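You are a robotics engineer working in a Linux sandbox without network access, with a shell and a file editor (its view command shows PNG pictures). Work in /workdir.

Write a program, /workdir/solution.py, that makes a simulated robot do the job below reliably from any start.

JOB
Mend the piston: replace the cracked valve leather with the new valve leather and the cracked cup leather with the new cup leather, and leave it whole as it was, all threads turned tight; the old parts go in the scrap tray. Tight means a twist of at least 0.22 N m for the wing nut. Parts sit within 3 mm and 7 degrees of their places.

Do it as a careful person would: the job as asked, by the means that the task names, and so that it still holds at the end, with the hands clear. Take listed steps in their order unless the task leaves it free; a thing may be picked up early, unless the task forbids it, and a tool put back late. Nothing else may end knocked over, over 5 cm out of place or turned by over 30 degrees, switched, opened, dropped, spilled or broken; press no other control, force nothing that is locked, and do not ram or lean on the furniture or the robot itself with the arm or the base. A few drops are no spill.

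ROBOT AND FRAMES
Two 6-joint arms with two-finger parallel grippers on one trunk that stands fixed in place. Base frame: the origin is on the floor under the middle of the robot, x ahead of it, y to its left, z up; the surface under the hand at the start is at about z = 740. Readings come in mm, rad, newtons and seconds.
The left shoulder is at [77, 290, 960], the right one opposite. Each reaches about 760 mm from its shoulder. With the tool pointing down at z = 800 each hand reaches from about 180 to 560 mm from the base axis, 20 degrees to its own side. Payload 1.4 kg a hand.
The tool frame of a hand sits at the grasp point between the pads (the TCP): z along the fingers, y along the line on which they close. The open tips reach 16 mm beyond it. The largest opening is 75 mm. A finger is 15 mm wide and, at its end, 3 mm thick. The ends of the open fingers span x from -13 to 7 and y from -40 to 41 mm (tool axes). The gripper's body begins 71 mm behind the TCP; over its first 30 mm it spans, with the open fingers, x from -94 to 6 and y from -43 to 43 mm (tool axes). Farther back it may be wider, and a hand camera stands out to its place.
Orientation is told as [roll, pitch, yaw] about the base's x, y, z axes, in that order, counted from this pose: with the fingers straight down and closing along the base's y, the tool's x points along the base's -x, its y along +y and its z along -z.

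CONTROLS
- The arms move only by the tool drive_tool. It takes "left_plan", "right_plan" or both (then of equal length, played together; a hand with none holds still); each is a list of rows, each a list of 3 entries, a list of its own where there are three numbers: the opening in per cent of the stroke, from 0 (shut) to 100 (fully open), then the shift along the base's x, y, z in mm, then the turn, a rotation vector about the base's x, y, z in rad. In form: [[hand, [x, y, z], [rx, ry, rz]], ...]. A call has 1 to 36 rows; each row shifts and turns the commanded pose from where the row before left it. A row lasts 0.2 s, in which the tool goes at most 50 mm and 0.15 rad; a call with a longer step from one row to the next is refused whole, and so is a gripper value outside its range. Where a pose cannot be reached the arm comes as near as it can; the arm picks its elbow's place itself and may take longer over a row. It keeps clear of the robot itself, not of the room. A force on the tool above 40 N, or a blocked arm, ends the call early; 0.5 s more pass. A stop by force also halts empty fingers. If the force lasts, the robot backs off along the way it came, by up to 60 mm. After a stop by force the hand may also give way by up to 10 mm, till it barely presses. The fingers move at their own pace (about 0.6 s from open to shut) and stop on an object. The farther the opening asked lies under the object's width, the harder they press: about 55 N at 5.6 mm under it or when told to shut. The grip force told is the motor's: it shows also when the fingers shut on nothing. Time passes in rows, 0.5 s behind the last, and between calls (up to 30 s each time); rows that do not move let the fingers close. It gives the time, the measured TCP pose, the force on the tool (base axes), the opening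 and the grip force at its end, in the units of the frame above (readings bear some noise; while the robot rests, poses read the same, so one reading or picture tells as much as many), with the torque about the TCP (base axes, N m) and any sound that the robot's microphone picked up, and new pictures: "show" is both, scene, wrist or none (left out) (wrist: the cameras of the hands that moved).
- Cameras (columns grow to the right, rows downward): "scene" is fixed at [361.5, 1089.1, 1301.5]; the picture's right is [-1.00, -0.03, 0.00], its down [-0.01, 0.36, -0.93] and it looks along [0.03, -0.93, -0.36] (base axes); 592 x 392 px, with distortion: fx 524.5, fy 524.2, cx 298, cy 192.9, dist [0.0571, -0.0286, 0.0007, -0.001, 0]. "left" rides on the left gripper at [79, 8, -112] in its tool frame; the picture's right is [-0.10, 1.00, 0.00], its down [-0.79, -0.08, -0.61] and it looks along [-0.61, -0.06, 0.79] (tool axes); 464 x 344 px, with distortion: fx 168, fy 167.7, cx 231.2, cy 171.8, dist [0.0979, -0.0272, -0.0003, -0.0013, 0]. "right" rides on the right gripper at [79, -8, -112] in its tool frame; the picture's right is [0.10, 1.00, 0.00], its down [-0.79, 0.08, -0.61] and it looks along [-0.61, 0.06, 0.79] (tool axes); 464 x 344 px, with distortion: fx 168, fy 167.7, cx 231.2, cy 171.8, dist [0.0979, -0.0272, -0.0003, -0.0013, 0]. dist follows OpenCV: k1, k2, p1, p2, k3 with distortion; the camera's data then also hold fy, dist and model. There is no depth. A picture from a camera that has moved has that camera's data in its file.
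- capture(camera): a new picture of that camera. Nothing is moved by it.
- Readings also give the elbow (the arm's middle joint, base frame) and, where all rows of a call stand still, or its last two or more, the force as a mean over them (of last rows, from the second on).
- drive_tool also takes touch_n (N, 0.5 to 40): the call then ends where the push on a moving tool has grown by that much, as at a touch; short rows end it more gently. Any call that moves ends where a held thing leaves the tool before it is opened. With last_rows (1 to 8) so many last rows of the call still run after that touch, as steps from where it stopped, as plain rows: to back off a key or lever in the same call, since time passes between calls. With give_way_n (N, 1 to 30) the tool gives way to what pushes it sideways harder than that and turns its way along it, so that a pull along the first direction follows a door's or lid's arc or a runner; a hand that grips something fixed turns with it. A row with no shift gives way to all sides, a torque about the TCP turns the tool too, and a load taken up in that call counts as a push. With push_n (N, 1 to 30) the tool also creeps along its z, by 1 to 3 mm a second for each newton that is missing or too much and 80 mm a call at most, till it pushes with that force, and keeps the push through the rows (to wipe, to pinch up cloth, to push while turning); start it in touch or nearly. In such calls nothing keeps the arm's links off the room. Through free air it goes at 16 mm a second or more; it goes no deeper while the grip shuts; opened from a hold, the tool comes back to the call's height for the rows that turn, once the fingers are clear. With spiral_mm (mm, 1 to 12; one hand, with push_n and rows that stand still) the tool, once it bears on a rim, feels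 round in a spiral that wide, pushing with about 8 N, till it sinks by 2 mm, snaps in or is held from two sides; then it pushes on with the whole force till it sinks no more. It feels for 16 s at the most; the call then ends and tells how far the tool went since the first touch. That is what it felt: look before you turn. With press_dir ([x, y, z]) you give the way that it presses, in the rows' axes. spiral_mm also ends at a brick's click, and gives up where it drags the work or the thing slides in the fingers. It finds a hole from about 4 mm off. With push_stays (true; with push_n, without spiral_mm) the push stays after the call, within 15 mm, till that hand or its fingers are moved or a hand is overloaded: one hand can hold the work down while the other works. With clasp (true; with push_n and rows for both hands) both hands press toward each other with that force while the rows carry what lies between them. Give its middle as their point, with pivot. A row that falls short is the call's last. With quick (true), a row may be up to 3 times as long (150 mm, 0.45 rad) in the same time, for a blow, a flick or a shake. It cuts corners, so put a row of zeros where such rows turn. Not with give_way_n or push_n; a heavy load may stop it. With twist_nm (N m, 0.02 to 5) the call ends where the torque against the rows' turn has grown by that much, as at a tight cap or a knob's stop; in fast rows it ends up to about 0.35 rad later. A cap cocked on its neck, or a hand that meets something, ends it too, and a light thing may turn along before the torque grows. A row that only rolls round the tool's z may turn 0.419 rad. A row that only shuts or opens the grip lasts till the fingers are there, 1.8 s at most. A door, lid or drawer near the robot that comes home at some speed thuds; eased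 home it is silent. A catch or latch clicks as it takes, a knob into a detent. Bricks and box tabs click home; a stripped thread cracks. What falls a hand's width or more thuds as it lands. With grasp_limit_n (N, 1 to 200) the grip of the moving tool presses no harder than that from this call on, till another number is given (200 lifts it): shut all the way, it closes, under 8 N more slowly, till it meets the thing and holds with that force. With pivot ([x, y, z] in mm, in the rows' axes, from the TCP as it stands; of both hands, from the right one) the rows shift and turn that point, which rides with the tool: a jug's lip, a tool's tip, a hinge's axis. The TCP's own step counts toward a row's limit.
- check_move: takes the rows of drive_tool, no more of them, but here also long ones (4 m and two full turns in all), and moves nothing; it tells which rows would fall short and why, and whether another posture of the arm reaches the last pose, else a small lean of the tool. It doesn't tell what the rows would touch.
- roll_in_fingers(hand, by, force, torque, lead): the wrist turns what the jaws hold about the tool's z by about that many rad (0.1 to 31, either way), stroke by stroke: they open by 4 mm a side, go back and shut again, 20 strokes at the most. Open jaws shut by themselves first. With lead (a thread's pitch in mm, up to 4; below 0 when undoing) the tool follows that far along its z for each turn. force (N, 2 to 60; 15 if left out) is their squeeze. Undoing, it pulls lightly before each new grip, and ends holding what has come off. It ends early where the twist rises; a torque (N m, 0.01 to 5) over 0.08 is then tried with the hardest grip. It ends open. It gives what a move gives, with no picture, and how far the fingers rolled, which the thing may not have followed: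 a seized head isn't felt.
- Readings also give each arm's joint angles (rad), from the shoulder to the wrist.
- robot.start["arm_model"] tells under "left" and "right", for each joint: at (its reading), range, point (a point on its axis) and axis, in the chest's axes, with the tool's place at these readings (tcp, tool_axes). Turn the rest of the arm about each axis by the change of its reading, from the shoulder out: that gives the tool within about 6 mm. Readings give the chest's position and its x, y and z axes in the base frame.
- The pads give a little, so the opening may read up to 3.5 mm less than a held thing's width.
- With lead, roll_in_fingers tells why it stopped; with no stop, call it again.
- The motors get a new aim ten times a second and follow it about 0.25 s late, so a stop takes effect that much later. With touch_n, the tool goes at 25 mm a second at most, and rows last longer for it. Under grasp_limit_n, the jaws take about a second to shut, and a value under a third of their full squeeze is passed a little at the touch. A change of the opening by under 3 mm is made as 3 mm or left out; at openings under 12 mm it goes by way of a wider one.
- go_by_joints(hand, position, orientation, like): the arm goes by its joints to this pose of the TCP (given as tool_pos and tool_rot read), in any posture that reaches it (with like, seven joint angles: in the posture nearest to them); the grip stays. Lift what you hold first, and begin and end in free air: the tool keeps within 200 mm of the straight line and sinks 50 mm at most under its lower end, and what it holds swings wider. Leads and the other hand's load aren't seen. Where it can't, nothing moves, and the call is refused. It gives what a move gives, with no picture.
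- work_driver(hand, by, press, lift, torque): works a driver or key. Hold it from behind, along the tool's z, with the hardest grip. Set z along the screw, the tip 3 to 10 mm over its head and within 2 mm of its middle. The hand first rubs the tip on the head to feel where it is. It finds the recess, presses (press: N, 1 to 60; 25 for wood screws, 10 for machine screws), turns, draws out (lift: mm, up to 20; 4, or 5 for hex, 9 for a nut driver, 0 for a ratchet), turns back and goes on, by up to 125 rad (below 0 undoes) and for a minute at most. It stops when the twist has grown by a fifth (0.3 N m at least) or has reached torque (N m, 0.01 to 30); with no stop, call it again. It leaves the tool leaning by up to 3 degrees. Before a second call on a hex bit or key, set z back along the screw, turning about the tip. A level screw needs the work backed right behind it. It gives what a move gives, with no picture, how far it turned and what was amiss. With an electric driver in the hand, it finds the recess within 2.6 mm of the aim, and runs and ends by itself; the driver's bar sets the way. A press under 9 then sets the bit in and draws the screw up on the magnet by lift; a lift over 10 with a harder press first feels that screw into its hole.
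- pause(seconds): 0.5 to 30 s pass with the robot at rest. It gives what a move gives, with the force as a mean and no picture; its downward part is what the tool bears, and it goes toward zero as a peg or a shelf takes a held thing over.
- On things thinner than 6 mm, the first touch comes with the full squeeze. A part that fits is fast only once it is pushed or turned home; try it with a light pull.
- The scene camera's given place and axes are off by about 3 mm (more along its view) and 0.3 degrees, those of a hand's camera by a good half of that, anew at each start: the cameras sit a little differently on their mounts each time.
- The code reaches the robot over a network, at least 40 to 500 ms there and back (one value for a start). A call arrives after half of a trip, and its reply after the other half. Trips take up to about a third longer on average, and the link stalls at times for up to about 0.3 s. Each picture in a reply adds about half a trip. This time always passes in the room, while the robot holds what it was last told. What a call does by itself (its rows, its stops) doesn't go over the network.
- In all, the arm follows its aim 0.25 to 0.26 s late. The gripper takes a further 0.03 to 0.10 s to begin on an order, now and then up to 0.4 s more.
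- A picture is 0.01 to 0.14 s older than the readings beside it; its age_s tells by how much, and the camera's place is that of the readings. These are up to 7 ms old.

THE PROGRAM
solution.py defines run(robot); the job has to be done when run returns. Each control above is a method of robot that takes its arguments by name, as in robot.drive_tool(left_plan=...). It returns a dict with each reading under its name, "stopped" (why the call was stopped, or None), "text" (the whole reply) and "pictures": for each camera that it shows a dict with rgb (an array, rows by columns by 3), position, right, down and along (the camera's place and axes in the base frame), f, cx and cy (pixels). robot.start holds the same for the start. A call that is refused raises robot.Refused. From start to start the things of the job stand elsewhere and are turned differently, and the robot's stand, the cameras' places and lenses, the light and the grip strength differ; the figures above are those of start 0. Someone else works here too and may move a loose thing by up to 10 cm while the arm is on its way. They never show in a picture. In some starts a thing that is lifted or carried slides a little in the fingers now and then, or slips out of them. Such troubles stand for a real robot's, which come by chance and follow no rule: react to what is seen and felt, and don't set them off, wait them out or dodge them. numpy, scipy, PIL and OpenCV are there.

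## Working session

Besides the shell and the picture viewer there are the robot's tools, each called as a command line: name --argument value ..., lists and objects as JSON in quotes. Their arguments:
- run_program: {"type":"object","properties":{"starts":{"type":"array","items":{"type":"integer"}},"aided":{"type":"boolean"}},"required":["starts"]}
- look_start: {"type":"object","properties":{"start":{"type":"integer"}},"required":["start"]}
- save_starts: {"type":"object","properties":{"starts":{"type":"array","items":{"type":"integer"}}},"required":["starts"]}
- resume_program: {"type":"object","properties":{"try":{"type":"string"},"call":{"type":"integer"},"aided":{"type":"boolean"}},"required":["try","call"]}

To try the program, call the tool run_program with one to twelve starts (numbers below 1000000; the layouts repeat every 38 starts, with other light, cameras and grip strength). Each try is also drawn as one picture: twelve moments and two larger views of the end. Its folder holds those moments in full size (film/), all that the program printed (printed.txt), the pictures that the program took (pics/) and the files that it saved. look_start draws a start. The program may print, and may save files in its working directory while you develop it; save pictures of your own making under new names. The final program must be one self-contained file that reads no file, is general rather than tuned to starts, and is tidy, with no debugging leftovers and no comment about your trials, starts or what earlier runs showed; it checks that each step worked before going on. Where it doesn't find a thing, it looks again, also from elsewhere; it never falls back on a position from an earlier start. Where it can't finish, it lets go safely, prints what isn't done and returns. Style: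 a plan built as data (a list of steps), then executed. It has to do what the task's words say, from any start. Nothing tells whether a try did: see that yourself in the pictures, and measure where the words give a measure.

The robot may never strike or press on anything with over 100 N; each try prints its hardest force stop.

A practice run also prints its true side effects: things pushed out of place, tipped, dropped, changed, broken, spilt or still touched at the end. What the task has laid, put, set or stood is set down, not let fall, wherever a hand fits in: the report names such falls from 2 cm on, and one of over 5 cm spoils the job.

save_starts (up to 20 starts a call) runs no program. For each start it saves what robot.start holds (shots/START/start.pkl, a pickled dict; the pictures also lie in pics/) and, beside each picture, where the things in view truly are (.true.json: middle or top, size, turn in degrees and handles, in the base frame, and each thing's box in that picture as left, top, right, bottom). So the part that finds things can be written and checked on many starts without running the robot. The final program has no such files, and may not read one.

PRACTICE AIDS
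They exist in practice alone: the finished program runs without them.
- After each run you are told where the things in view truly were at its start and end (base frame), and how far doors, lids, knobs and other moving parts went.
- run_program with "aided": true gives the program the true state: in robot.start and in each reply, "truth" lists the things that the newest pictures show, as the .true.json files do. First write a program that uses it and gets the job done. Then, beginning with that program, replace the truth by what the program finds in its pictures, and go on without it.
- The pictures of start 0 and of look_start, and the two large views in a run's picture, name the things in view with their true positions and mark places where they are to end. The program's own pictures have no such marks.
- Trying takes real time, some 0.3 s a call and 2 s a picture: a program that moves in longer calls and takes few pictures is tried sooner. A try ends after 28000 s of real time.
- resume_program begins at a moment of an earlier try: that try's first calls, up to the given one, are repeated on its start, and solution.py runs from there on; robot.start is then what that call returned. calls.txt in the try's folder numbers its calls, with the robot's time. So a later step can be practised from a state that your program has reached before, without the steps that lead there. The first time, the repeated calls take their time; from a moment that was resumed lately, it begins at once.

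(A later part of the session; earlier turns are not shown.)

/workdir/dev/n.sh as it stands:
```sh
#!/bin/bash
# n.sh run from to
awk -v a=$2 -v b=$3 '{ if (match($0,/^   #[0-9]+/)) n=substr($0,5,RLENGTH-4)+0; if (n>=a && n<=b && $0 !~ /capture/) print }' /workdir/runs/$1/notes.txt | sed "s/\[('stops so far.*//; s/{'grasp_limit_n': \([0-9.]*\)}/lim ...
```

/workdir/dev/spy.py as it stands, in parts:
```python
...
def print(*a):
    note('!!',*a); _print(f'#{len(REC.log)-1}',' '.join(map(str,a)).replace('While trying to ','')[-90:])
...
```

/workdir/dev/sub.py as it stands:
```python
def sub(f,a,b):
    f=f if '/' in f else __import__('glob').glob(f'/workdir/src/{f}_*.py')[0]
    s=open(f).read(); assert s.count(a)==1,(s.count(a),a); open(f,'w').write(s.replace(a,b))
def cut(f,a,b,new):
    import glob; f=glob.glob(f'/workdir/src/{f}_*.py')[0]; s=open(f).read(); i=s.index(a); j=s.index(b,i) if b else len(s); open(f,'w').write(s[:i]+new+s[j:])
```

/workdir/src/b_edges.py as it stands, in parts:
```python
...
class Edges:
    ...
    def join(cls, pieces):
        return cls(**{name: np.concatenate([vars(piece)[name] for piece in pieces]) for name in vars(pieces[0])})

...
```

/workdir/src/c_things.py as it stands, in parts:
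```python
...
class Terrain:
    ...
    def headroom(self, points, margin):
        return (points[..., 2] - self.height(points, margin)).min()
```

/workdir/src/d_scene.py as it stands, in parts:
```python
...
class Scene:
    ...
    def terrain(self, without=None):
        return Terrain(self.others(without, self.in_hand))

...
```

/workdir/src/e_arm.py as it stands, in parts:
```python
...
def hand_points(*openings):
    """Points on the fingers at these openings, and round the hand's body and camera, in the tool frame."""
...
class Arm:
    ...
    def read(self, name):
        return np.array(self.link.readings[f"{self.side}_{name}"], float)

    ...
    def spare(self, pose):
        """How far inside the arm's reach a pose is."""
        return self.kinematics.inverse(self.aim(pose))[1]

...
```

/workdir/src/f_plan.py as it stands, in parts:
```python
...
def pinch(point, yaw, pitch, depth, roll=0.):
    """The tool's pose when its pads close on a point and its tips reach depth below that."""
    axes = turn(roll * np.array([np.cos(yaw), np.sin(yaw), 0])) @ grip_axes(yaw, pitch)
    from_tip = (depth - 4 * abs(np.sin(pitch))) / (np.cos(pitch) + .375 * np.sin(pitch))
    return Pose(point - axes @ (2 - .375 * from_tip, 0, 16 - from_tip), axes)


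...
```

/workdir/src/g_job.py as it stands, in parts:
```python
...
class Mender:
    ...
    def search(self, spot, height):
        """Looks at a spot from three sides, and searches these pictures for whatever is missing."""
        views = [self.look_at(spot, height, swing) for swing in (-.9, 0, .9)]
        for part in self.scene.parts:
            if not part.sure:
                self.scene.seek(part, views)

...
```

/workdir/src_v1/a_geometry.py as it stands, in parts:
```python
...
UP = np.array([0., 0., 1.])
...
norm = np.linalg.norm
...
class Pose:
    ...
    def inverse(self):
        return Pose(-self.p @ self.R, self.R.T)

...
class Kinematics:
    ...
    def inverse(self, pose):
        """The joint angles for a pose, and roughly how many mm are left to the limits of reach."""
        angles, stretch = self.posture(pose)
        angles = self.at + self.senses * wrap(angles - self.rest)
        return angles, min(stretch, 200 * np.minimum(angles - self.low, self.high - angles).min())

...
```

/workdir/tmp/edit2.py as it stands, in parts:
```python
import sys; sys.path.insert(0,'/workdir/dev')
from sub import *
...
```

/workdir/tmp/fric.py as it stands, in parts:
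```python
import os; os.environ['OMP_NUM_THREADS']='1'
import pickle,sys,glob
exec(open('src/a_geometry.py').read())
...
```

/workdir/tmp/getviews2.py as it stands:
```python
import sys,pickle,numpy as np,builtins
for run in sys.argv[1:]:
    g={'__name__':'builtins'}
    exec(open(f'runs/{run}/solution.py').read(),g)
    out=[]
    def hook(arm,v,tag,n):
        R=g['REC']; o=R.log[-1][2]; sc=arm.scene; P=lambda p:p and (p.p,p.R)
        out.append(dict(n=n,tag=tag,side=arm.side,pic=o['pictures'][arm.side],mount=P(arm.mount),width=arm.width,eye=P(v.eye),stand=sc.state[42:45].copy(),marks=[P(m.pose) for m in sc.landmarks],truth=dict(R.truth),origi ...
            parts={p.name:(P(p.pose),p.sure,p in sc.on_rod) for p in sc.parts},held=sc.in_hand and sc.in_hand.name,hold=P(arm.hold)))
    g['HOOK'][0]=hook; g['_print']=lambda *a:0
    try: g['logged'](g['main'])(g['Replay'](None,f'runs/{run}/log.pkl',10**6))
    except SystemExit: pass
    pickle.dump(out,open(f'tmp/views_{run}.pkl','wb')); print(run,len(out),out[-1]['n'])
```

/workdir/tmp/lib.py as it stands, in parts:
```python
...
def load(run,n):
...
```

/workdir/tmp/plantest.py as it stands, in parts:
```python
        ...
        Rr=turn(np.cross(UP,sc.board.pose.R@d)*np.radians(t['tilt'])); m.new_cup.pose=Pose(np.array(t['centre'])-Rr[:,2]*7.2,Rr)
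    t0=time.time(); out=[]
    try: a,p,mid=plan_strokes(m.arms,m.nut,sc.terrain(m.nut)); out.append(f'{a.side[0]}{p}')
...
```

```bash
cd /workdir; cat > tmp/fric3.py <<'EOF'
import pickle,numpy as np,sys
np.set_printoptions(precision=1,suppress=True,linewidth=200,sign=' ',floatmode='fixed')
out=pickle.load(open('tmp/fric015.pkl','rb'))
for key,a,b in [(('start4','right'),218,226),(('start8','left'),230,238),(('start8','left'),30,75),(('start30','right'),212,220)]:
    print(key)
    for n,q,r,w,F,p in out[key]:
        if a<=n<b and len(q)>2: print(n,len(q),'step',(q[-1]-q[0])[:4]*1e3,'res',(r-q[-1])[:4]*1e3, (q[-4:-1,2]-q[-1,2])*1e3)
EOF
python3 tmp/fric3.py
```

```text
('start4', 'right')
219 13 step [  0.2  15.5  11.5 -26.9] res [ -0.9 -12.1  11.8  -3.1] [-2.8  1.8 -0.9]
221 13 step [ 3.5  3.2 -0.5 -0.5] res [ -0.5 -11.8  17.8  -8.4] [-2.8  1.8 -0.9]
222 13 step [ 0.2  1.0 -7.1  6.3] res [ -1.8 -11.1   9.6  -2.6] [-2.8  1.8 -0.9]
223 13 step [ 0.9 -0.1  3.7 -2.3] res [ -0.2 -10.2  16.4  -6.7] [-2.8  1.8 -0.9]
224 13 step [-0.9 -0.7 -3.6  2.0] res [-2.3 -8.8  9.2  0.0] [-2.8  1.8 -0.9]
225 20 step [  0.7  27.8  20.1 -48.6] res [ -0.0 -21.2  10.6  -9.9] [ 6.3 -4.3  2.1]
('start8', 'left')
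231 13 step [  0.1  11.1  14.7 -26.0] res [-6.2 13.5 -2.5 -7.5] [-2.8  1.8 -0.9]
233 13 step [ -3.0  -4.7  11.9 -15.9] res [-4.6 17.0 -6.9 -6.6] [-2.7  1.8 -0.9]
234 13 step [-0.2 -2.1  3.5 -2.1] res [ -5.5  13.8   0.7 -10.0] [-2.7  1.8 -0.9]
235 13 step [ 0.3  0.0 -0.9  0.0] res [-7.3 11.1 -6.6 -6.9] [-2.7  1.8 -0.9]
236 13 step [ 1.5  1.9  4.2 -2.1] res [-5.4 12.9 -5.1 -6.2] [-2.7  1.8 -0.9]
237 19 step [ -0.4  21.7  21.7 -44.5] res [-3.7 -2.1 -7.4 -9.3] [-6.5  4.2 -2.1]
('start8', 'left')
30 4 step [-2.1 -3.4  1.0 -1.3] res [-1.5 -5.6  5.0 -1.5] [-1.0  9.3 -2.1]
32 6 step [-13.1  93.9 -53.4 100.6] res [ 3.6 -5.1  3.8 -4.8] [ 121.7   98.0   57.5]
34 13 step [-1.6 -4.2  6.9 -8.8] res [ 1.3 -3.3  3.7 -2.6] [-2.7  1.8 -0.9]
36 10 step [  27.4  105.4 -205.3  266.9] res [-3.9 -2.9  2.5 -1.9] [ 257.2  192.2  106.3]
38 12 step [-28.8  -3.8  10.9  -3.7] res [ 4.5 -5.1 -1.1  1.3] [ 252.2  189.2  104.8]
40 13 step [  0.2   7.7 -22.7  21.9] res [ 3.7 -3.4 11.9 -6.5] [-2.7  1.8 -0.9]
41 13 step [-2.4  0.5 -4.6  1.7] res [-0.1 -3.3  7.0 -6.4] [-2.7  1.8 -0.9]
42 13 step [ 2.0 -0.1  2.6  0.1] res [-1.2 -4.8  9.1 -5.0] [-2.7  1.8 -0.9]
44 12 step [32.2  1.8 -5.3 -5.3] res [-1.1 -3.7  2.7  3.7] [ 268.9  201.7  112.1]
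46 12 step [-31.5  -8.3  20.9 -11.5] res [ -1.0 -13.1  19.4 -12.1] [ 257.7  193.6  107.6]
48 13 step [-4.1 -0.5 -3.4  7.9] res [-1.0  1.4 -7.1  3.3] [-2.8  1.8 -0.9]
49 13 step [ 1.0 -3.3 10.4 -6.3] res [-0.5  1.4 -6.5 -1.3] [-2.7  1.8 -0.9]
51 12 step [32.4 -1.2  0.1 -6.2] res [ -1.1   4.7 -12.2   8.3] [ 260.1  194.8  107.8]
53 12 step [-30.0  -0.5   4.0   1.4] res [ 1.9 -2.1  3.5 -8.8] [ 256.7  192.4  106.6]
55 13 step [-2.3  1.3 -6.6  8.3] res [ 1.0  1.4 -0.1 -3.6] [-2.7  1.8 -0.9]
58 15 step [   1.5   -4.0 -123.1  128.7] res [ 0.5 -0.2  4.0 -6.0] [-6.4  5.9 -3.1]
60 16 step [  16.1 -191.5  371.7 -493.3] res [-1.5  6.7  3.1 -2.6] [-59.7 -30.8  -1.9]
62 4 step [ 1.7 -1.9  0.4  0.5] res [ -1.7   8.4 -11.2   7.1] [-0.4 -2.8 -2.2]
64 8 step [ -17.9  199.0 -256.5  372.8] res [  4.9 -14.2  22.2 -15.0] [ 252.4  187.1  102.8]
66 13 step [-1.3  2.5 -4.9  3.4] res [-0.2  3.8 -9.9  4.4] [-2.7  1.7 -0.9]
68 12 step [33.7  3.4 -7.6 -5.3] res [-6.3  3.0 -5.8  2.6] [ 272.2  204.0  113.2]
70 12 step [-32.8 -10.8  23.7 -11.7] res [  1.7  -7.1  12.0 -12.4] [ 258.8  194.5  108.1]
72 13 step [ 0.1 -0.6 -2.1  4.0] res [-0.8  2.5  0.9 -2.6] [-2.7  1.7 -0.9]
74 12 step [ 33.2  16.6 -38.7  21.7] res [ -5.9  -7.1  18.0 -14.8] [ 275.6  206.2  114.4]
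('start30', 'right')
213 13 step [  0.6  10.7  14.8 -25.4] res [  2.1  12.6 -13.8   8.6] [-2.7  1.8 -0.9]
214 13 step [-0.1 -7.9  0.4 -0.5] res [ 2.1 15.2 -8.9  3.6] [-2.7  1.8 -0.9]
215 13 step [ 0.1 -4.2 -3.4  3.4] res [ 4.0 16.4 -5.6  1.9] [-2.7  1.7 -0.9]
217 13 step [-3.0 -0.4 -2.5  9.2] res [ 2.4 13.0 -9.8  7.1] [-2.6  1.7 -0.9]
218 13 step [ 0.8  1.6  2.4 -3.0] res [ 2.7 12.1 -8.7  7.2] [-2.7  1.7 -0.9]
219 20 step [  0.1  21.2  25.3 -46.4] res [  2.3   6.9 -16.3   9.5] [ 6.0 -4.1  2.0]
```

```bash
cd /workdir; cat > tmp/fric4.py <<'EOF'
import re,glob,sys,numpy as np
np.set_printoptions(precision=2,suppress=True,linewidth=200,sign=' ',floatmode='fixed')
A=[];B=[];C=[]
for f in sorted(glob.glob(f'runs/015_*/notes.txt')):
    seq=[]
    for m in open(f):
        if not m.startswith('   #') or 'capture' in m: continue
        side,n=m.split()[2],int(m.split()[3][:-1]); d=np.array(re.search(r'd\[(.*?)\]',m).group(1).split(),float); p=np.array(eval(re.search(r'-> (\[.*?\])',m).group(1)))
        if n in(12,13) and np.linalg.norm(d)<10 and p[2]>795 and abs(float(re.search(r'rz(\S+)',m).group(1)))<.2:
            b=p[:2]-(77,290 if side=='l' else -290); b/=np.linalg.norm(b); R=np.array([[b[0],b[1],0],[-b[1],b[0],0],[0,0,1]])
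            seq.append((d,p))
            if len(seq)>2:
                d1=R@(seq[-2][1]-seq[-3][1]-seq[-2][0]); d2=R@(p-seq[-2][1]-d); A.append(d1); B.append(d2); C.append(R@d)
        else: seq=[]
A,B,C=map(np.array,(A,B,C)); print(len(A),'lag1',A.std(0),B.std(0),'lag2',(A+B).std(0)); print(np.corrcoef(B.T))
EOF
python3 tmp/fric4.py; cat dev/ex3.py | head -80; ls runs/00[5-9]*/ | head -30
```

```text
134 lag1 [ 1.07  0.83  1.80] [ 0.91  0.68  1.47] lag2 [ 0.99  0.80  1.61]
[[ 1.00  0.23  0.71]
 [ 0.23  1.00  0.08]
 [ 0.71  0.08  1.00]]
class Stack(Thing):
    def drums(self): return [(0,0,29,30,56),(0,0,24,56,80)]
def setup(robot):
    link=Link(robot); st=Stack(); scene=Scene([st]); arms=[Arm(link,scene,s) for s in('left','right')]
    for a in arms:
        a.go(Pose([300,a.sign*190,1000],grip_axes(-a.sign*.3,.4)))
    for a in arms:
        note('calib',a.calibrate(),a.mount.p)
        v=a.look()
        for m in (scene.tray,scene.stand,scene.board):
            if not m.pose:
                note(m.name,scene.discover(m,v,[20,20,20,.06,.06,.2])); st.pose=scene.stand.pose
                note({k.name:round(x,2) for k,x in scene.locate(a,v).items()})
        note({k.name:round(x,2) for k,x in v.agreements.items()},scene.state[42:],scene.error(a,a.angles))
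    a=min(arms,key=lambda a:norm(scene.stand.pose.p[:2]-a.kinematics.points[0,:2]))
    b=arms[1-arms.index(a)]
    b.go(Pose([270,b.sign*420,960],grip_axes(b.sign*.4,0)))
    return link,scene,st,a
def main(robot):
    link,scene,st,a=setup(robot)
    def grasp(yaw,z):
        R=grip_axes(yaw,.3); return Pose(scene.stand.pose([0,0,z])-R@[0,0,9],R)
    def look():
        v=a.look(); st.pose=scene.stand.pose; note({k.name:round(x,2) for k,x in v.agreements.items()},scene.state[42:45],scene.error(a,a.angles)*[1,1,1,57,57,57],'nut',tr('wing nut'))
    az=a.kinematics.bearing(scene.stand.pose.p)
    a.go(grasp(az,130)); look()
    y0=az+wrap(scene.stand.pose.yaw+np.pi/2-az,np.pi)
    a.go(grasp(az-1.57,110)); look()
    a.go(grasp(az,110),grasp(az+1.57,110)); look()
    a.opening=60
    a.go(grasp(y0,100)); look()

    note('CREEP')
    p0=a.reading.p
    def rep(t): note('C',t,a.reading.p-p0,a.read('ft_force'))
    for i in range(4): link.call('pause',seconds=.5); rep('pause')
    for i in range(4): a.drive([np.zeros(6)]); rep('still')
    for i in range(8): a.drive([np.r_[.5,0,0,0,0,0]]); rep('+x.5')
    for i in range(3): link.call('pause',seconds=.5); rep('pause')
    for i in range(8): a.drive([np.r_[-.5,0,0,0,0,0]]); rep('-x.5')
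    for i in range(4): a.drive([np.r_[0,0,-1,0,0,0]]*3); rep('-z3')
    for i in range(3): a.drive([np.zeros(6)]*5); rep('still5')
    z=71
    a.go(grasp(y0,z),pace=10); a.settle(grasp(y0,z)); look()
    for k in range(30):
        a.settle(grasp(y0,z),1.5)
        a.grip(0,200 if k<1 else 20)
        dz=(az+1.57-y0)/6.283*1.5; n=int((az+1.57-y0)/.12)+2
        a.follow([grasp(y,h) for y,h in np.linspace([y0,z],[az+1.57,z+dz],n)[1:]]); z+=dz
        p0=a.pose.p
        e=a.drive([np.r_[0,0,2.,0,0,0]]*8,touch_n=5); note('pull',k,z,a.pose.p-p0,tr('wing nut'))
        if a.pose.p[2]-p0[2]>9: break
        a.follow([grasp(az+1.57,z)])
        a.grip(62)
        y0=az-1.57
        a.follow([grasp(y,z) for y in np.linspace(az+1.57,y0,26)[1:]])
        if k%4==0: look()
    look(); a.go(a.pose+15*UP); look()
    a.go(grasp(az+1.57,z+10),pace=10); a.settle(grasp(az+1.57,z+10)); look(); a.settle(grasp(az+1.57,z+10))
    note('TOUCH',a.drive([np.r_[0,0,-1.5,0,0,0]]*14,touch_n=5),a.pose([0,0,9])-scene.stand.pose.p); look()
    for k in range(30):
        e=a.follow([grasp(y,h) for y,h in np.linspace([az+1.57,z-(3 if k<2 else 0)],[az-1.57,z-.75-(3 if k<2 else 0)],28)[1:]],twist_nm=.3); z-=.75
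        note('ON',k,z,a.pose([0,0,9])-scene.stand.pose.p,e,tr('wing nut'),a.read('wrist_torque'))
        if e: break
        if k<3:
            p0=a.pose.p; e=a.drive([np.r_[0,0,2.,0,0,0]]*8,touch_n=5); note('pull',k,z,a.pose.p-p0,tr('wing nut')); a.follow([grasp(az-1.57,z)])
        a.grip(62)
        a.follow([grasp(y,z) for y in np.linspace(az-1.57,az+1.57,26)[1:]])
        if k%4==0: look()
        a.settle(grasp(az+1.57,z),1.5); a.grip(0)
    for i in range(16):
        a.drive([a.pose.twist_to(a.pose.swung(a.pose([0,0,9]),-.04*UP))]); note('MORE',np.degrees(a.pose.yaw).round(1),tr('wing nut'),a.read('wrist_torque'),a.width)
    a.grip(62); a.go(a.pose+30*UP); look()
run=logged(main)
runs/005_start2/:
calls.txt
film
film.png
log.pkl
notes.txt
pics
printed.txt
solution.py

runs/006_start2/:
calls.txt
film
film.png
log.pkl
notes.txt
pics
printed.txt
solution.py

runs/007_start2/:
calls.txt
film
film.png
log.pkl
notes.txt
pics
printed.txt
solution.py
```

```bash
cd /workdir; python3 - <<'EOF'
import sys; sys.path.insert(0,'/workdir/dev')
from sub import *
sub('/workdir/tmp/getviews2.py','hold=P(arm.hold))','hold=P(arm.hold),grasp=P(arm.grasp))')
sub('/workdir/tmp/getviews2.py','import sys,pickle',"import os; os.environ['OMP_NUM_THREADS']='1'\nimport sys,pickle")
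EOF
(nohup python3 tmp/getviews2.py 015_start8 015_start4 015_start14 015_start6 015_start9 015_start30 > tmp/gv1.txt 2>&1 &); (nohup python3 tmp/getviews2.py 015_start0 015_start2 015_start27 015_start7 015_start15 015_start22 > tmp/gv2.txt 2>&1 &)
W=170 dev/n.sh 015_start4 53 61; echo; W=170 dev/n.sh 015_start6 125 133;  echo; W=170 dev/n.sh 015_start8 133 150
```

```text
   #53 t124.6 r 12r g62 d[-0.2 -0.5  0.4] rz-0.01  -> [484.2, -61.2, 824.2] F [-0.9, -1.9, 0.6] Tz 0.0 w 61.7 0.0  
   #54 t125.8 r 1r g0 d[0. 0. 0.] rz0.00 lim200.0 -> [484.1, -62.0, 823.1] F [1.4, 0.2, 1.0] Tz 0.01 w 16.4 50.2  
 CLASP 16.4 50.2 ([485.0, -70.0, 810.0], -62.0, 0, [798.0, 822.0])
   #55 t128.6 r 11r g0 d[ 3.  -6.7  0.5] rz3.15 {'quick': True} -> [484.7, -68.5, 823.8] F [-9.1, -3.0, -0.5] Tz -0.09 w 16.4 50.3  
   #56 t129.8 r 1r g62 d[0. 0. 0.] rz0.00 lim200 -> [485.8, -68.1, 824.9] F [-1.2, -0.7, -0.2] Tz 0.02 w 62.0 0.1  
   #57 t132.7 r 11r g62 d[-3.   6.8 -1.5] rz-3.14 {'quick': True} -> [484.1, -60.7, 824.2] F [-7.3, -5.0, 0.1] Tz 0.02 w 62.0 0.1  
  L58 r st 0.92 tr 0.82 bd 0.34 ncup 0.71(1,0,1)T17/17
  nut on rod 0.62 level 58.4 seen 58.8 yaw 118 ([485.0, -70.0, 810.0], 118.0, 0, [798.0, 822.0])
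   #59 t135.9 r 12r g62 d[-0.8  0.5  0.2] rz0.00  -> [483.5, -60.4, 822.5] F [-1.0, -1.4, 0.3] Tz 0.02 w 62.0 0.0  
   #60 t137.1 r 1r g0 d[0. 0. 0.] rz0.00 lim200.0 -> [483.2, -60.2, 822.1] F [2.8, 1.9, -0.4] Tz 0.02 w 38.8 50.1  
!! While trying to take off the wing nut: the fingers did not close on the wing nut.
 LETGO lag -0.6 None
   #61 t138.1 r 1r g51 d[0. 0. 0.] rz0.00 lim200 -> [483.1, -60.2, 821.7] F [0.0, -0.2, 0.0] Tz 0.01 w 50.8 0.0  

   #125 t297.9 r 14r g0 d[-1.  -0.7 13.9] rz-0.00  -> [484.5, -13.8, 834.8] F [-6.5, -2.2, -4.9] Tz 0.0 w 16.2 50.9  
   #126 t299.0 r 1r g0 d[  0.5   0.3 -14. ] rz-0.00  -> [485.7, -12.9, 834.3] F [6.6, 2.9, 2.4] Tz 0.02 w 16.2 51.3  
   #127 t300.4 r 1r g62 d[0. 0. 0.] rz0.00 lim200 -> [483.5, -15.1, 832.3] F [2.7, 0.6, -0.2] Tz 0.04 w 62.1 0.1  
   #128 t303.4 r 11r g62 d[ 4.7 13.7 -0. ] rz-3.13 {'quick': True} -> [489.4, -2.5, 837.1] F [-7.7, -7.2, -0.3] Tz 0.04 w 62.1 0.0  
  L129 r st 0.95 tr 0.91 bd 0.54 ncup 0.71(-0,-0,-1)
  nut on rod 0.68 level 64.4 seen 64.4 yaw 123 ([485.0, -20.0, 816.0], 124.0, 0, [804.0, 828.0])
   #130 t307.2 r 12r g62 d[-0.   0.5 -0.8] rz-0.01  -> [490.2, -1.3, 835.0] F [1.0, 0.9, 0.5] Tz -0.03 w 62.1 0.0  
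   #131 t310.4 r 12r g62 d[-0.5 -0.5 -1.4] rz-0.00  -> [489.3, -2.1, 832.8] F [-0.2, 0.3, -0.4] Tz -0.03 w 62.1 0.1  
   #132 t312.2 r 1r g0 d[0. 0. 0.] rz0.00 lim200.0 -> [489.5, -2.1, 832.7] F [0.2, -0.7, -0.7] Tz 0.01 w 38.6 50.9  
!! While trying to take off the wing nut: the fingers did not close on the wing nut.
 LETGO lag -0.2 None
   #133 t313.4 r 1r g51 d[0. 0. 0.] rz0.00 lim200 -> [489.5, -2.0, 832.8] F [-0.5, -0.1, 0.4] Tz 0.01 w 50.8 0.0  

   #133 t285.8 l 11r g0 d[-3.1 -0.7 -1.9] rz3.14 {'quick': True} -> [482.7, 25.8, 833.2] F [6.2, -3.8, 0.8] Tz -0.03 w 16.3 53.8  
   #134 t289.1 l 13r g0 d[-0.2 -0.  12.9] rz0.00  -> [484.1, 26.8, 841.6] F [-0.1, -1.0, -0.4] Tz -0.03 w 16.3 54.4  
   #135 t291.1 l 7r g0 d[-0.  -0.3 10.1] rz-0.00  -> [482.8, 29.3, 844.5] F [3.9, -2.8, -0.6] Tz 0.01 w 16.3 53.8  
  L136 l nut* 0.62(-1,-1,4) st 0.93 tr 0.92 bd 0.86
 PUT table_spots [ 5.94 -0.25 23.69] [-0.3   0.   -0.96]
   #137 t296.8 l 22r g0 d[-112.5   -8.2  -73.5] rz-1.85  -> [372.8, 18.5, 779.2] F [-0.8, -0.1, 0.4] Tz 0.02 w 16.3 54.5  
  G138 l nut* 0.58(-3,1,4) st 0.84 bd 0.85
   #139 t297.9 l 1r g0 d[ 0.7 -0.7 -0.4] rz0.00  -> [372.3, 18.7, 778.4] F [-1.1, -0.2, -0.2] Tz 0.04 w 16.3 54.3  
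   #140 t300.5 l 10r g0 d[  0.1   0.  -16.5] rz0.00  -> [372.9, 17.6, 768.0] F [-2.6, 2.1, 3.8] Tz -0.04 w 16.3 54.2  
!! While trying to take off the wing nut: the wing nut does not go down to its place.
   #141 t302.9 l 9r g0 d[ 0.6 -0.4 16.7] rz-0.00  -> [371.6, 19.8, 774.6] F [0.8, -0.5, -0.7] Tz 0.0 w 16.3 54.3  
 PUT table_spots [ 5.77 -0.46 23.89] [-0.3   0.   -0.96]
   #142 t304.6 l 3r g0 d[-0.5  0.7 -0.2] rz0.00  -> [370.3, 20.2, 774.1] F [-0.6, 1.8, -0.8] Tz -0.08 w 16.3 54.2  
  G143 l nut* 0.59(-4,2,4) st 0.83 bd 0.90
   #144 t305.7 l 1r g0 d[-0.3 -0.8  0.5] rz0.01  -> [370.8, 19.7, 774.3] F [1.3, -0.7, -0.8] Tz 0.02 w 16.3 53.8  
   #145 t308.3 l 10r g0 d[  0.1   0.  -16.6] rz0.00  -> [371.6, 17.3, 768.0] F [-0.4, 0.2, 0.2] Tz -0.07 w 16.3 54.2  
!! While trying to take off the wing nut: the wing nut does not go down to its place.
   #146 t310.7 l 9r g0 d[-0.6 -0.2 16.6] rz-0.00  -> [370.4, 21.1, 774.8] F [1.5, -0.8, -1.6] Tz 0.03 w 16.3 54.0  
 PUT table_spots [ 5.71 -0.57 24.04] [-0.3   0.   -0.95]
   #147 t312.4 l 3r g0 d[ 0.8  0.7 -0.2] rz0.00  -> [370.5, 20.2, 774.6] F [1.3, -1.9, -1.4] Tz -0.02 w 16.3 54.3  
  G148 l nut* 0.56(-3,1,4) st 0.81 bd 0.81
   #149 t313.4 l 1r g0 d[ 0.2 -0.1  0.7] rz-0.00  -> [371.0, 20.2, 775.0] F [0.6, -1.2, -1.0] Tz 0.01 w 16.3 54.4  
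   #150 t316.1 l 10r g0 d[  0.1   0.  -16.6] rz-0.00  -> [373.5, 18.9, 767.8] F [-1.0, 1.7, 4.0] Tz 0.03 w 16.3 53.9  
 LETGO lag 4.4 ([375.0, 20.0, 752.0], -49.0, 0, [740.0, 764.0])
```

```bash
cd /workdir; cat > tmp/clasp.py <<'EOF'
import re,glob,sys,numpy as np
for f in sorted(glob.glob(f'runs/{sys.argv[1]}_*/notes.txt')):
    lvl=None; out=[]
    for m in open(f):
        g=re.search(r'nut on rod \S+ level (\S+) seen (\S+).*\[(\S+), \S+\]\)',m)
        if g: lvl=float(g.group(1)); tr=float(g.group(3))-740
        if 'STEP' in m: lvl=None
        if lvl and ' 1r g0 d[0. 0. 0.]' in m:
            z=eval(re.search(r'-> (\[.*?\])',m).group(1))[2]; w=float(re.search(r' w (\S+)',m).group(1)); out.append((z-lvl,w,lvl-tr))
    med=np.median([o[0] for o in out])
    print(f[9:-10],' '.join(f"{o[0]-med+o[2]:.0f}"+(f'[{o[1]}]' if abs(o[1]-16.4)>.5 else '') for o in out),f'lvl err {np.mean([o[2] for o in out]):.1f}')
EOF
python3 tmp/clasp.py 015; W=150 dev/n.sh 015_start8 121 133; W=150 dev/n.sh 015_start9 117 129 | grep -v ' 12r'; cat tmp/gv?.txt
```

```text
start0 2 -1 -1 -0 -0 -0 -1 1 0 -0 1 -0 1 1 0 -1 -1 -1 -1 -1 -0 1 0 -2 0 2 lvl err -0.1
start14 -1 1 -0 -2 -1 2 0 -1 1 1 -0 -2 -1 1 1 -1 0 1 2 -2 -0 -1 1 1 -1 -1 lvl err -0.1
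start15 -2 -0 0 1 0 -0 2 -1 2 2 -0 -1 -2 lvl err 0.0
start2 0 -0 -2 -0 1 -1 -1 -2 -0 -2 -2 -2 -1 2 -2 0 -1 0 -0 -1 0 1 1 -1 0 0 lvl err -0.2
start22 -1 -0 -1 -1 1 -1 -1 -1 1 0 2 1 1 -0 1 0 1 2 -0 0 -0 0 3 0 2 1 lvl err 0.3
start27 0 -0 0 -0 0 0 0 2 -0 0 -0 -1 -2 lvl err 0.0
start30 1 0 -1 -0 -0 -1 0 -1 1 -1 0 -1 -0 2 2 0 -0 0 1 0 -1 -0 1 -1 1 -0 lvl err -0.1
start4 1 -0 1 -1 -2[38.8] 1 0 -0 0 0 0 -1 2 0 lvl err 0.0
start6 0 1 0 -1 1 1 -4[38.9] -1 1 2 1 -0 0 -1[38.6] 0 4 -1 -0 -1 1 0 -1 1 -1 -2 -0 0 2 lvl err 0.2
start7 1 2 -1 0 -0 0 -0 1 -1 0 1 -1 -0 -1 -0 1 -1 -1 -1 -1 -0 -0 -0 0 -0 2 lvl err -0.2
start8 -1 1 1 -2[38.8] -1 -0 -1 2 1 2 0 0 -1 3 1 1 0 0 3 -1 2 2 1 1 -3[38.8] 0 0 1 lvl err 0.2
start9 0 -0 -0 -0 1 -0 -1 -1 1 0 -1 -0 1 lvl err 0.0
   #121 t257.5 l 1r g0 d[0. 0. 0.] rz0.00 lim200.0 -> [487.4, 28.6, 827.9] F [0.2, -0.7, 0.6] Tz -0.03 w 16.3 54.0  
 CLASP 16.3 54.0 ([485.0, 30.0, 816.0], 58.0, 0, [804.0, 828.0])
   #122 t260.3 l 11r g0 d[-3.1 -1.4  1.3] rz3.13 {'quick': True} -> [480.8, 24.3, 827.8] F [-9.8, 6.2, -1.6] Tz -0.08 w 16.3 53.7  
   #123 t263.7 l 13r g0 d[-0.5 -0.3 13.4] rz0.00  -> [481.3, 24.8, 829.8] F [9.1, -5.4, -2.7] Tz -0.03 w 16.3 54.0  
   #124 t264.5 l 1r g0 d[  0.  -0. -14.] rz0.00  -> [482.1, 25.0, 828.6] F [5.5, -5.1, 4.6] Tz 0.01 w 16.3 54.2  
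   #125 t266.5 l 1r g62 d[0. 0. 0.] rz0.00 lim200 -> [479.3, 27.1, 829.8] F [-0.5, -0.5, 0.5] Tz -0.03 w 61.8 0.0  
   #126 t269.4 l 11r g62 d[2.6 1.  0.3] rz-3.14 {'quick': True} -> [486.1, 28.0, 829.8] F [-9.8, 5.1, -0.2] Tz 0.04 w 61.8 0.0  
  L127 l st 0.85 tr 0.81
  nut on rod 0.61 level 64.9 seen 64.8 yaw 57 ([485.0, 30.0, 817.0], -123.0, 0, [805.0, 829.0])
   #128 t272.7 l 12r g62 d[0.3 0.1 0.8] rz0.00  -> [486.2, 28.7, 826.5] F [2.0, -1.5, 0.9] Tz -0.02 w 61.8 0.0  
   #129 t275.7 l 12r g62 d[ 0.5 -0.4  2.2] rz0.00  -> [487.0, 28.1, 826.8] F [0.4, -0.1, -0.3] Tz -0.03 w 61.8 0.1  
   #130 t278.7 l 12r g62 d[-0.1  0.   1.9] rz-0.00  -> [486.6, 27.2, 831.0] F [-2.6, -0.3, -0.9] Tz -0.06 w 61.8 0.1  
   #131 t281.7 l 12r g62 d[ 0.2  0.7 -1. ] rz0.00  -> [487.5, 27.6, 832.9] F [1.5, -0.6, -0.6] Tz 0.01 w 61.8 0.0  
   #132 t282.9 l 1r g0 d[0. 0. 0.] rz0.00 lim200.0 -> [487.0, 27.5, 832.9] F [0.8, -0.1, 0.2] Tz 0.01 w 16.3 54.0  
 CLASP 16.3 54.0 ([485.0, 30.0, 817.0], -123.0, 0, [805.0, 829.0])
   #133 t285.8 l 11r g0 d[-3.1 -0.7 -1.9] rz3.14 {'quick': True} -> [482.7, 25.8, 833.2] F [6.2, -3.8, 0.8] Tz -0.03 w 16.3 53.8  
   #117 t255.5 r 1r g62 d[0. 0. 0.] rz0.00 lim200 -> [436.2, -61.6, 828.7] F [2.2, 1.6, 0.4] Tz 0.0 w 62.0 0.0  
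   #118 t258.3 r 11r g62 d[-3.6  2.8 -0.1] rz-3.14 {'quick': True} -> [432.4, -58.8, 832.3] F [-4.0, -3.6, -0.4] Tz 0.06 w 62.0 0.0  
  L119 r st 0.92 tr 0.89 bd 0.50
  nut on rod 0.63 level 64.4 seen 64.3 yaw 122 ([435.0, -70.0, 816.0], 122.0, 0, [804.0, 828.0])
   #121 t262.9 r 1r g0 d[0. 0. 0.] rz0.00 lim200.0 -> [432.7, -58.2, 831.7] F [0.5, -0.8, 0.9] Tz 0.02 w 16.3 51.2  
 CLASP 16.3 51.2 ([435.0, -70.0, 816.0], 122.0, 0, [804.0, 828.0])
   #122 t265.7 r 11r g0 d[ 3.6 -2.8  0.3] rz3.13 {'quick': True} -> [435.7, -62.0, 831.8] F [-6.3, -3.1, 0.2] Tz -0.06 w 16.3 51.0  
   #123 t269.2 r 14r g0 d[-0.2 -0.8 13.6] rz-0.00  -> [435.3, -62.3, 840.9] F [1.9, 1.3, -0.1] Tz -0.02 w 16.3 51.4  
   #124 t271.2 r 7r g0 d[-1.2 -1.7 10. ] rz0.00  -> [433.2, -64.4, 849.0] F [-3.8, -2.1, -1.3] Tz -0.02 w 16.3 51.2  
  L125 r nut* 0.65(-1,1,-0) st 0.84 bd 0.44 ncup 0.72(0,-1,0)
 PUT table_spots [ 4.88  0.37 23.91] [-0.3  -0.   -0.96]
   #126 t276.5 r 19r g0 d[-99.2  15.3 -73.9] rz-1.34  -> [335.1, -47.3, 782.2] F [0.3, 0.5, 1.6] Tz 0.0 w 16.3 50.9  
  G127 r nut* 0.48(-4,-2,6) st 0.86 tr 0.28 bd 0.80
   #128 t277.6 r 1r g0 d[0.8 5.2 0.9] rz0.02  -> [333.9, -44.8, 780.6] F [-0.4, -1.8, -1.3] Tz 0.01 w 16.1 50.9  
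   #129 t280.3 r 10r g0 d[  0.4   0.2 -16.8] rz-0.00  -> [335.2, -43.0, 773.7] F [-1.1, -1.8, 6.6] Tz 0.04 w 16.3 51.0  
!! While trying to take off the wing nut: the wing nut does not go down to its place.
```

```bash
cd /workdir; W=150 dev/n.sh 015_start9 130 140; W=150 dev/n.sh 015_start22 106 135 | grep -v ' 12r'; cat tmp/gv?.txt
```

```text
   #130 t282.7 r 9r g0 d[-1.5 -1.4 16.6] rz0.00  -> [333.3, -45.1, 778.8] F [-0.2, -1.0, -1.2] Tz 0.01 w 16.3 50.2  
 PUT table_spots [ 8.46 -0.01 22.97] [-0.3  -0.   -0.96]
   #131 t284.4 r 3r g0 d[ 2.4  1.2 -0.2] rz-0.00  -> [335.3, -43.9, 779.5] F [-1.3, -1.1, -1.1] Tz 0.04 w 16.3 50.6  
  G132 r nut* 0.64(-1,2,2)T3/1 st 0.85 tr 0.31 bd 0.82
   #133 t285.5 r 1r g0 d[-3.2 -3.6  5.3] rz0.01  -> [332.6, -47.3, 783.0] F [1.8, 0.7, -1.1] Tz -0.04 w 16.3 51.1  
   #134 t288.2 r 10r g0 d[  0.4   0.2 -16.9] rz-0.00  -> [334.0, -44.6, 774.5] F [-1.4, -1.7, 3.5] Tz 0.03 w 16.3 50.6  
 LETGO lag 4.6 ([339.0, -57.0, 752.0], -133.0, 0, [740.0, 764.0])
   #135 t289.0 r 1r g28 d[0. 0. 0.] rz0.00 lim200 -> [335.5, -44.7, 771.8] F [0.7, 1.1, -1.4] Tz -0.01 w 28.2 0.0  
   #136 t292.6 r 14r g28 d[ 0.3  0.2 31.6] rz-0.00  -> [334.1, -46.5, 799.1] F [0.6, 0.2, -0.8] Tz -0.01 w 28.2 0.0  
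   #137 t293.9 r 1r g75 d[0. 0. 0.] rz0.00 lim200 -> [334.4, -46.5, 799.8] F [-0.6, -0.1, -0.7] Tz 0.03 w 74.6 0.0  
  G138 r st 0.88 tr 0.33 bd 0.81
  verify nut sure True (-0,2,0)T0/0
STEP put the cracked cup leather in the scrap tray t 293.9 # 138
 TAKE cracked cup leather right yaw 0.52 pitch 0.30 slack 18 cost 2.1 [424.75 -75.51 800.56] ([435.0, -70.0, 789.0], -90.0, 0, [781.0, 796.0])
   #139 t299.5 r 9r g75 d[ 97.6 -15.7  31.9] rz-0.28  -> [431.8, -60.2, 834.6] F [-0.8, -0.5, -0.8] Tz -0.01 w 74.6 0.1  
  G140 r st 0.93 tr 0.65 bd 0.75 nut 0.68(-0,2,0)
   #106 t218.2 r 11r g0 d[ 2.5 -4.2  1. ] rz3.13 {'quick': True} -> [435.3, -24.2, 830.9] F [0.9, 0.2, 0.9] Tz -0.06 w 16.4 52.6  
   #107 t221.3 r 13r g0 d[-0.2 -0.5 13.3] rz-0.00  -> [433.7, -24.9, 840.0] F [2.5, 2.0, -0.7] Tz 0.0 w 16.4 52.7  
   #108 t223.3 r 7r g0 d[-1.4 -1.5 10.2] rz-0.00  -> [431.7, -26.8, 849.7] F [-7.0, -3.7, -2.4] Tz 0.03 w 16.4 52.8  
  L109 r nut* 0.71(1,-0,-0) st 0.80 bd 0.59
 PUT table_spots [ 3.93  0.15 24.31] [-0.3   0.   -0.96]
   #110 t227.5 r 19r g0 d[-94.9   4.8 -74.8] rz-1.39  -> [363.6, -28.4, 856.2] F [0.1, -1.0, 0.1] Tz 0.0 w 0.0 40.7 stopped in row 13 (right hand): th
!! While trying to take off the wing nut: the wing nut slipped out of the fingers.
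 LETGO lag 0.0 ([375.0, -28.0, 752.0], -107.0, 0, [740.0, 764.0])
   #111 t228.4 r 1r g30 d[0. 0. 0.] rz0.00 lim200 -> [363.8, -28.6, 856.3] F [-0.4, 0.0, -0.3] Tz 0.03 w 30.1 0.1  
   #112 t229.8 r 4r g30 d[ 0.3 -0.2 -0.2] rz0.00  -> [363.8, -28.9, 855.9] F [-0.7, -1.1, -0.1] Tz -0.01 w 30.1 0.1  
   #113 t231.2 r 1r g75 d[0. 0. 0.] rz0.00 lim200 -> [363.5, -28.6, 856.3] F [-0.2, 0.1, -0.1] Tz -0.03 w 74.7 0.0  
  G115 r st 0.84 tr 0.86 bd 0.62
   #116 t236.8 r 9r g75 d[-0.  -0.9 -0.9] rz0.90  -> [367.3, -27.8, 853.9] F [2.2, 0.6, 0.5] Tz -0.07 w 74.7 0.1  
  G117 r st 0.80 tr 0.75 bd 0.51
   #118 t239.4 r 9r g75 d[-1.9  0.5 -0.3] rz0.90  -> [364.3, -28.8, 848.0] F [1.1, 1.1, 0.6] Tz -0.01 w 74.7 0.0  
  G119 r st 0.86 bd 0.69
  nut on rod 0.18 level 65.0 seen 64.2 yaw 159 ([375.0, -28.0, 752.0], -107.0, 0, [740.0, 764.0])
  seek nut sure True 0.74 ev 127 [(0.75, 98), (0.78, 96), (0.67, 96)] (0,1,-0)T0/0
STEP put the cracked cup leather in the scrap tray t 239.4 # 119
 TAKE cracked cup leather right yaw 0.52 pitch 0.45 slack 18 cost 2.1 [436.3  -26.82 800.52] ([435.0, -20.0, 789.0], -90.0, 0, [781.0, 796.0])
   #120 t249.0 r 14r g75 d[ 66.    4.5 -21.7] rz-1.07  -> [428.9, -19.3, 831.5] F [0.4, -1.3, -0.5] Tz 0.03 w 74.7 0.0  
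  G121 r st 0.92 tr 0.78 bd 0.76 nut 0.85(0,1,-0)
   #122 t250.0 r 1r g75 d[ 1.6  1.1 -0.4] rz-0.01  -> [430.6, -20.2, 829.6] F [0.9, 0.0, 1.6] Tz 0.07 w 74.7 0.0  
   #123 t254.2 r 18r g75 d[ -0.1  -0.1 -27.9] rz0.00  -> [431.0, -22.0, 799.5] F [-0.1, -0.2, 0.7] Tz -0.02 w 74.7 0.1  
  G124 r st 0.92 tr 0.78 bd 0.91 nut 0.75(0,1,-0)
   #126 t260.1 r 1r g0 d[0. 0. 0.] rz0.00 lim9.0 -> [431.6, -23.4, 798.7] F [0.2, -0.7, -0.1] Tz -0.01 w 56.1 11.3  
 CLASP 56.1 11.3 ([435.0, -21.0, 789.0], -90.0, 0, [781.0, 796.0])
   #127 t264.5 r 19r g0 d[ 0.1 -0.3 47.8] rz0.00  -> [429.7, -21.8, 845.1] F [0.6, 0.5, 0.4] Tz 0.06 w 56.1 11.1  
  L128 r ocup* 0.75(0,1,-1) st 0.95 tr 0.75 bd 0.78 nut 0.83(0,1,-0)
 PUT tray_spots [ 3.18  0.36 19.49] [-0.43  0.   -0.9 ]
  G130 r ocup* 0.78(-0,1,-1) st 0.94 tr 0.89 bd 0.94
   #131 t269.2 r 1r g0 d[ 1.4 -3.1 -1.5] rz0.06  -> [465.7, -177.5, 800.9] F [-5.6, -2.4, 1.3] Tz -0.01 w 56.1 10.8  
   #132 t273.3 r 18r g0 d[ -0.1   0.3 -40.2] rz0.00  -> [465.9, -179.4, 761.2] F [-4.2, 0.0, 1.8] Tz -0.08 w 56.1 11.0  
 LETGO lag 1.6 ([468.0, -176.0, 752.0], -81.0, 0, [745.0, 760.0])
   #133 t274.3 r 1r g68 d[0. 0. 0.] rz0.00 lim200 -> [466.0, -178.1, 761.5] F [-1.1, 0.4, 0.7] Tz 0.01 w 67.9 0.0  
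   #134 t277.9 r 15r g68 d[-0.8  0.2 35.2] rz0.01  -> [464.3, -178.8, 794.6] F [-0.3, -0.2, 0.0] Tz -0.01 w 67.9 0.1  
   #135 t278.9 r 1r g75 d[0. 0. 0.] rz0.00 lim200 -> [464.3, -179.0, 794.3] F [-4.2, -1.0, 0.5] Tz 0.01 w 75.0 0.1  
```

```bash
cd /workdir; W=150 dev/n.sh 015_start15 242 253; cat tmp/gv?.txt; ls runs/015_start15/pics | tail -5; python3 - <<'EOF'
import cv2,glob,numpy as np
fs=sorted(glob.glob('/workdir/runs/015_start15/pics/*.png'))
ims=[cv2.imread(f) for f in fs[-3:]]+[cv2.resize(cv2.imread('/workdir/shots/15/pics/000_scene.png'),(464,344))]
cv2.imwrite('/workdir/tmp/m.png',np.vstack([np.hstack(ims[:2]),np.hstack(ims[2:])]))
EOF
grep -h -B3 -A12 leaflet shots/15/pics/*scene*.true.json | tr -d ' \n' | cut -c1-1500
```

```text
   #242 t544.6 l 1r g75 d[0. 0. 0.] rz0.00 lim200 -> [489.2, 29.4, 827.8] F [1.8, -1.4, -0.2] Tz -0.01 w 74.9 0.1  
  G243 l st 0.95 tr 0.82 bd 0.58
  seat on rod 0.65 level 34.0 seen 34.3 yaw 4 ([486.0, 29.0, 783.0], -83.0, 0, [774.0, 792.0])
  verify seat sure True (-1,1,0)T0/0
STEP put the new cup leather on the rod t 544.6 # 243
 TAKE new cup leather left yaw 5.50 pitch 0.75 slack 10 cost 8.3 [648.98  84.92 762.49] ([652.0, 76.0, 747.0], 64.0, 0, [740.0, 754.0])
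   #244 t548.6 l 12r g67 d[163.2  54.3 -37.7] rz-0.57  -> [653.1, 81.8, 797.5] F [-7.0, 1.5, 1.6] Tz -0.02 w 67.0 0.0  
  G245 l tr 0.78 bd 0.60 ncup 0.76(1,-2,0)
!! While trying to put the new cup leather on the rod: the new cup leather cannot be taken as planned.
   #246 t551.0 l 8r g67 d[ 3.7 -2.9 11. ] rz0.00  -> [657.3, 82.5, 803.2] F [-5.3, 0.8, 0.2] Tz 0.03 w 67.0 0.0  
!! While trying to put the new cup leather on the rod: no hand can get at the new cup leather.
   #247 t554.0 l 6r g67 d[4.2 0.7 5.7] rz0.00  -> [659.7, 80.9, 808.4] F [-1.8, -0.3, -1.5] Tz -0.01 w 67.0 0.0  
   #248 t557.0 l 12r g67 d[-119.5   35.9   44.7] rz-0.48  -> [539.9, 116.2, 850.9] F [3.2, -1.1, -0.3] Tz 0.01 w 67.0 0.1  
  G249 l st 0.92 tr 0.92 bd 0.63
   #250 t560.0 l 11r g67 d[ 1.8  0.4 -0.8] rz0.90  -> [542.8, 117.9, 852.0] F [1.6, -0.2, -0.4] Tz -0.01 w 67.0 0.1  
  G251 l st 0.93 tr 0.88 bd 0.60
   #252 t562.9 l 11r g67 d[-0.2 -0.4  0.3] rz0.90  -> [542.7, 117.5, 857.4] F [-0.1, 0.9, 0.0] Tz -0.04 w 67.0 0.1  
  G253 l bd 0.65
  ncup on rod 0.38 level 41.5 seen 37.6 yaw 1 ([652.0, 76.0, 747.0], 64.0, 0, [740.0, 754.0])
  seek ncup sure True 0.85 ev 111 [(0.78, 68), (0.85, 67), (0.91, 68)] (1,-1,0)T0/0
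!! While trying to put the new cup leather on the rod: no hand can get at the new cup leather.
337_left.png
339_left.json
339_left.png
342_left.json
342_left.png
```

View /workdir/tmp/m.png

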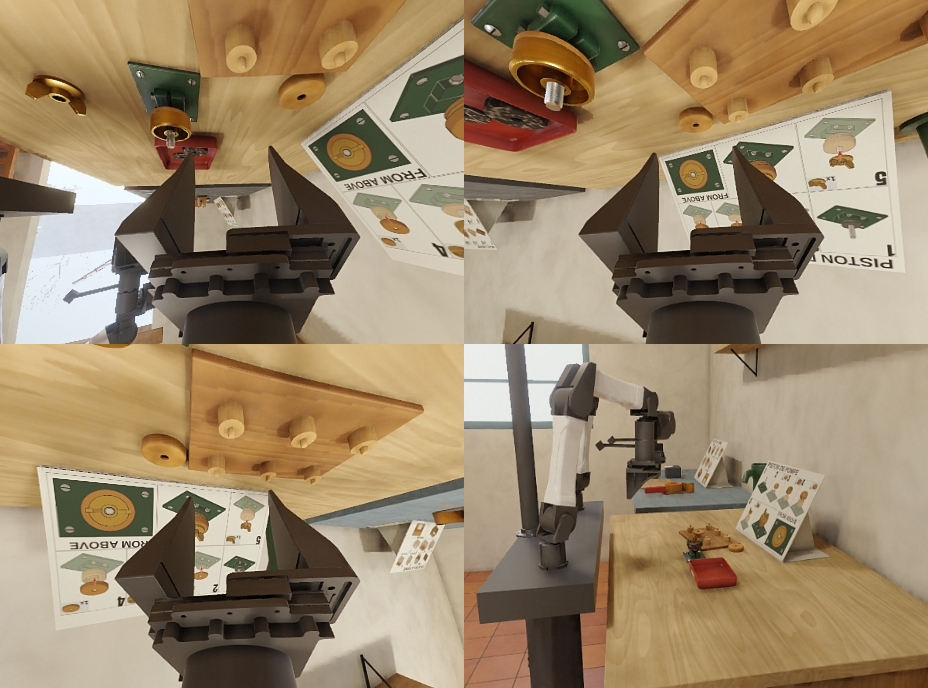

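```bash
cd /workdir; cat tmp/gv?.txt; python3 - <<'EOF'
s=open('tmp/plantest.py').read()
i=s.index("    t0=time.time(); out=[]")
open('tmp/plan15.py','w').write(s[:i]+'''    part=m.new_cup; ter=sc.terrain(part); arm=m.arms[0]; print(sc.board.pose.inverse()(part.middle))
    for yaw in np.radians(np.arange(-90,-19,7.5)):
        row=[]
        for pitch in (.45,.6,.7,.8,.9):
            pose=pinch(part.pose(8*UP),yaw,pitch,5)
            def clear(o):
                pts=pose(hand_points(57,o)); return max([mg for mg in np.arange(0,12,.5) if ter.headroom(pts,mg)>-.2],default=-1)
            row.append(f'{arm.spare(pose):4.0f}/{arm.spare(pose+25*UP):4.0f}/{arm.spare(pose+50*UP):4.0f} c{clear(67):4.1f}/{clear(63):4.1f}')
        print(f'{np.degrees(yaw):5.0f}',' | '.join(row))
''')
EOF
python3 tmp/plan15.py 15
```

```text
[  43.21 -157.42    7.25]
  -90  -75/ -78/ -81 c11.5/11.5 |  -65/ -67/ -70 c11.5/11.5 |  -59/ -61/ -63 c-1.0/-1.0 |  -54/ -55/ -58 c-1.0/-1.0 |  -49/ -50/ -52 c-1.0/-1.0
  -82  -66/ -69/ -72 c11.5/11.5 |  -51/ -53/ -56 c11.5/11.5 |  -41/ -43/ -46 c 1.0/ 1.0 |  -32/ -34/ -36 c-1.0/-1.0 |  -24/ -25/ -27 c-1.0/-1.0
  -75  -58/ -60/ -64 c11.5/11.5 |  -38/ -40/ -43 c11.5/11.5 |  -25/ -27/ -30 c-1.0/-1.0 |  -13/ -14/ -17 c-1.0/-1.0 |   -2/  -2/  -4 c-1.0/-1.0
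  -68  -51/ -53/ -56 c11.5/11.5 |  -26/ -28/ -31 c11.5/11.5 |  -11/ -12/ -15 c-1.0/-1.0 |    4/   3/   1 c-1.0/-1.0 |   18/  17/  16 c-1.0/-1.0
  -60  -44/ -46/ -50 c11.5/11.5 |  -16/ -18/ -21 c11.5/11.5 |    2/   0/  -2 c-1.0/-1.0 |   19/  18/  16 c-1.0/-1.0 |   34/  34/  33 c-1.0/-1.0
  -53  -39/ -41/ -44 c11.0/11.5 |   -8/  -9/ -12 c11.0/11.5 |   12/  11/   8 c-1.0/-1.0 |   31/  30/  28 c-1.0/-1.0 |   48/  48/  47 c-1.0/-1.0
  -45  -34/ -37/ -40 c 7.0/ 8.0 |   -1/  -3/  -6 c 7.5/ 8.5 |   21/  19/  17 c-1.0/-1.0 |   41/  40/  38 c-1.0/-1.0 |   59/  59/  58 c-1.0/-1.0
  -38  -31/ -33/ -37 c 4.0/ 5.0 |    4/   2/  -0 c 4.0/ 5.5 |   27/  25/  23 c-1.0/-1.0 |   48/  47/  45 c-1.0/-1.0 |   67/  67/  66 c-1.0/-1.0
  -30  -29/ -31/ -35 c 1.0/ 2.5 |    7/   6/   3 c 1.0/ 2.5 |   31/  29/  27 c-1.0/-1.0 |   52/  52/  50 c-1.0/-1.0 |   72/  72/  71 c-1.0/-1.0
  -22  -28/ -30/ -34 c-1.0/ 0.5 |    9/   7/   4 c-1.0/ 0.5 |   32/  31/  28 c-1.0/-1.0 |   54/  53/  52 c-1.0/-1.0 |   74/  74/  73 c-1.0/-1.0
```

```bash
cd /workdir; for d in runs/015_*; do echo $d $(sed -n '/STEP put the new cup/,/STEP put the wing/p' $d/notes.txt | grep -o 'CLASP [0-9.]* [0-9.]*\|ncup\* [0-9.]*' | sed 's/ncup\*//' | tr '\n' ' '); done; cat tmp/gv?.txt; ps aux | grep getviews | head -3
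```

```text
runs/015_start0 CLASP 53.4 8.5 0.44 0.59 0.51 0.72 CLASP 53.4 8.5 0.82 0.73 0.68 0.79 CLASP 53.4 7.6 0.80 0.70 0.75
runs/015_start14 CLASP 53.3 13.2 0.73 0.55 0.51 0.49 0.61 CLASP 53.8 9.1 0.47 0.53 0.54
runs/015_start15
runs/015_start2 CLASP 52.5 12.5 0.42 0.59 0.56
runs/015_start22 CLASP 53.3 14.3 0.78 0.63 0.71
runs/015_start27
runs/015_start30 CLASP 53.4 8.1 0.75 0.59 0.45
runs/015_start4
runs/015_start6 CLASP 53.7 8.1 0.61 0.34 0.30
runs/015_start7 CLASP 53.1 7.4 0.63 0.61 0.55
runs/015_start8 CLASP 53.6 8.7 0.46 0.58 0.31
runs/015_start9
agent     4758  0.0  0.0   4320  2684 ?        S    04:21   0:00 grep getviews
```

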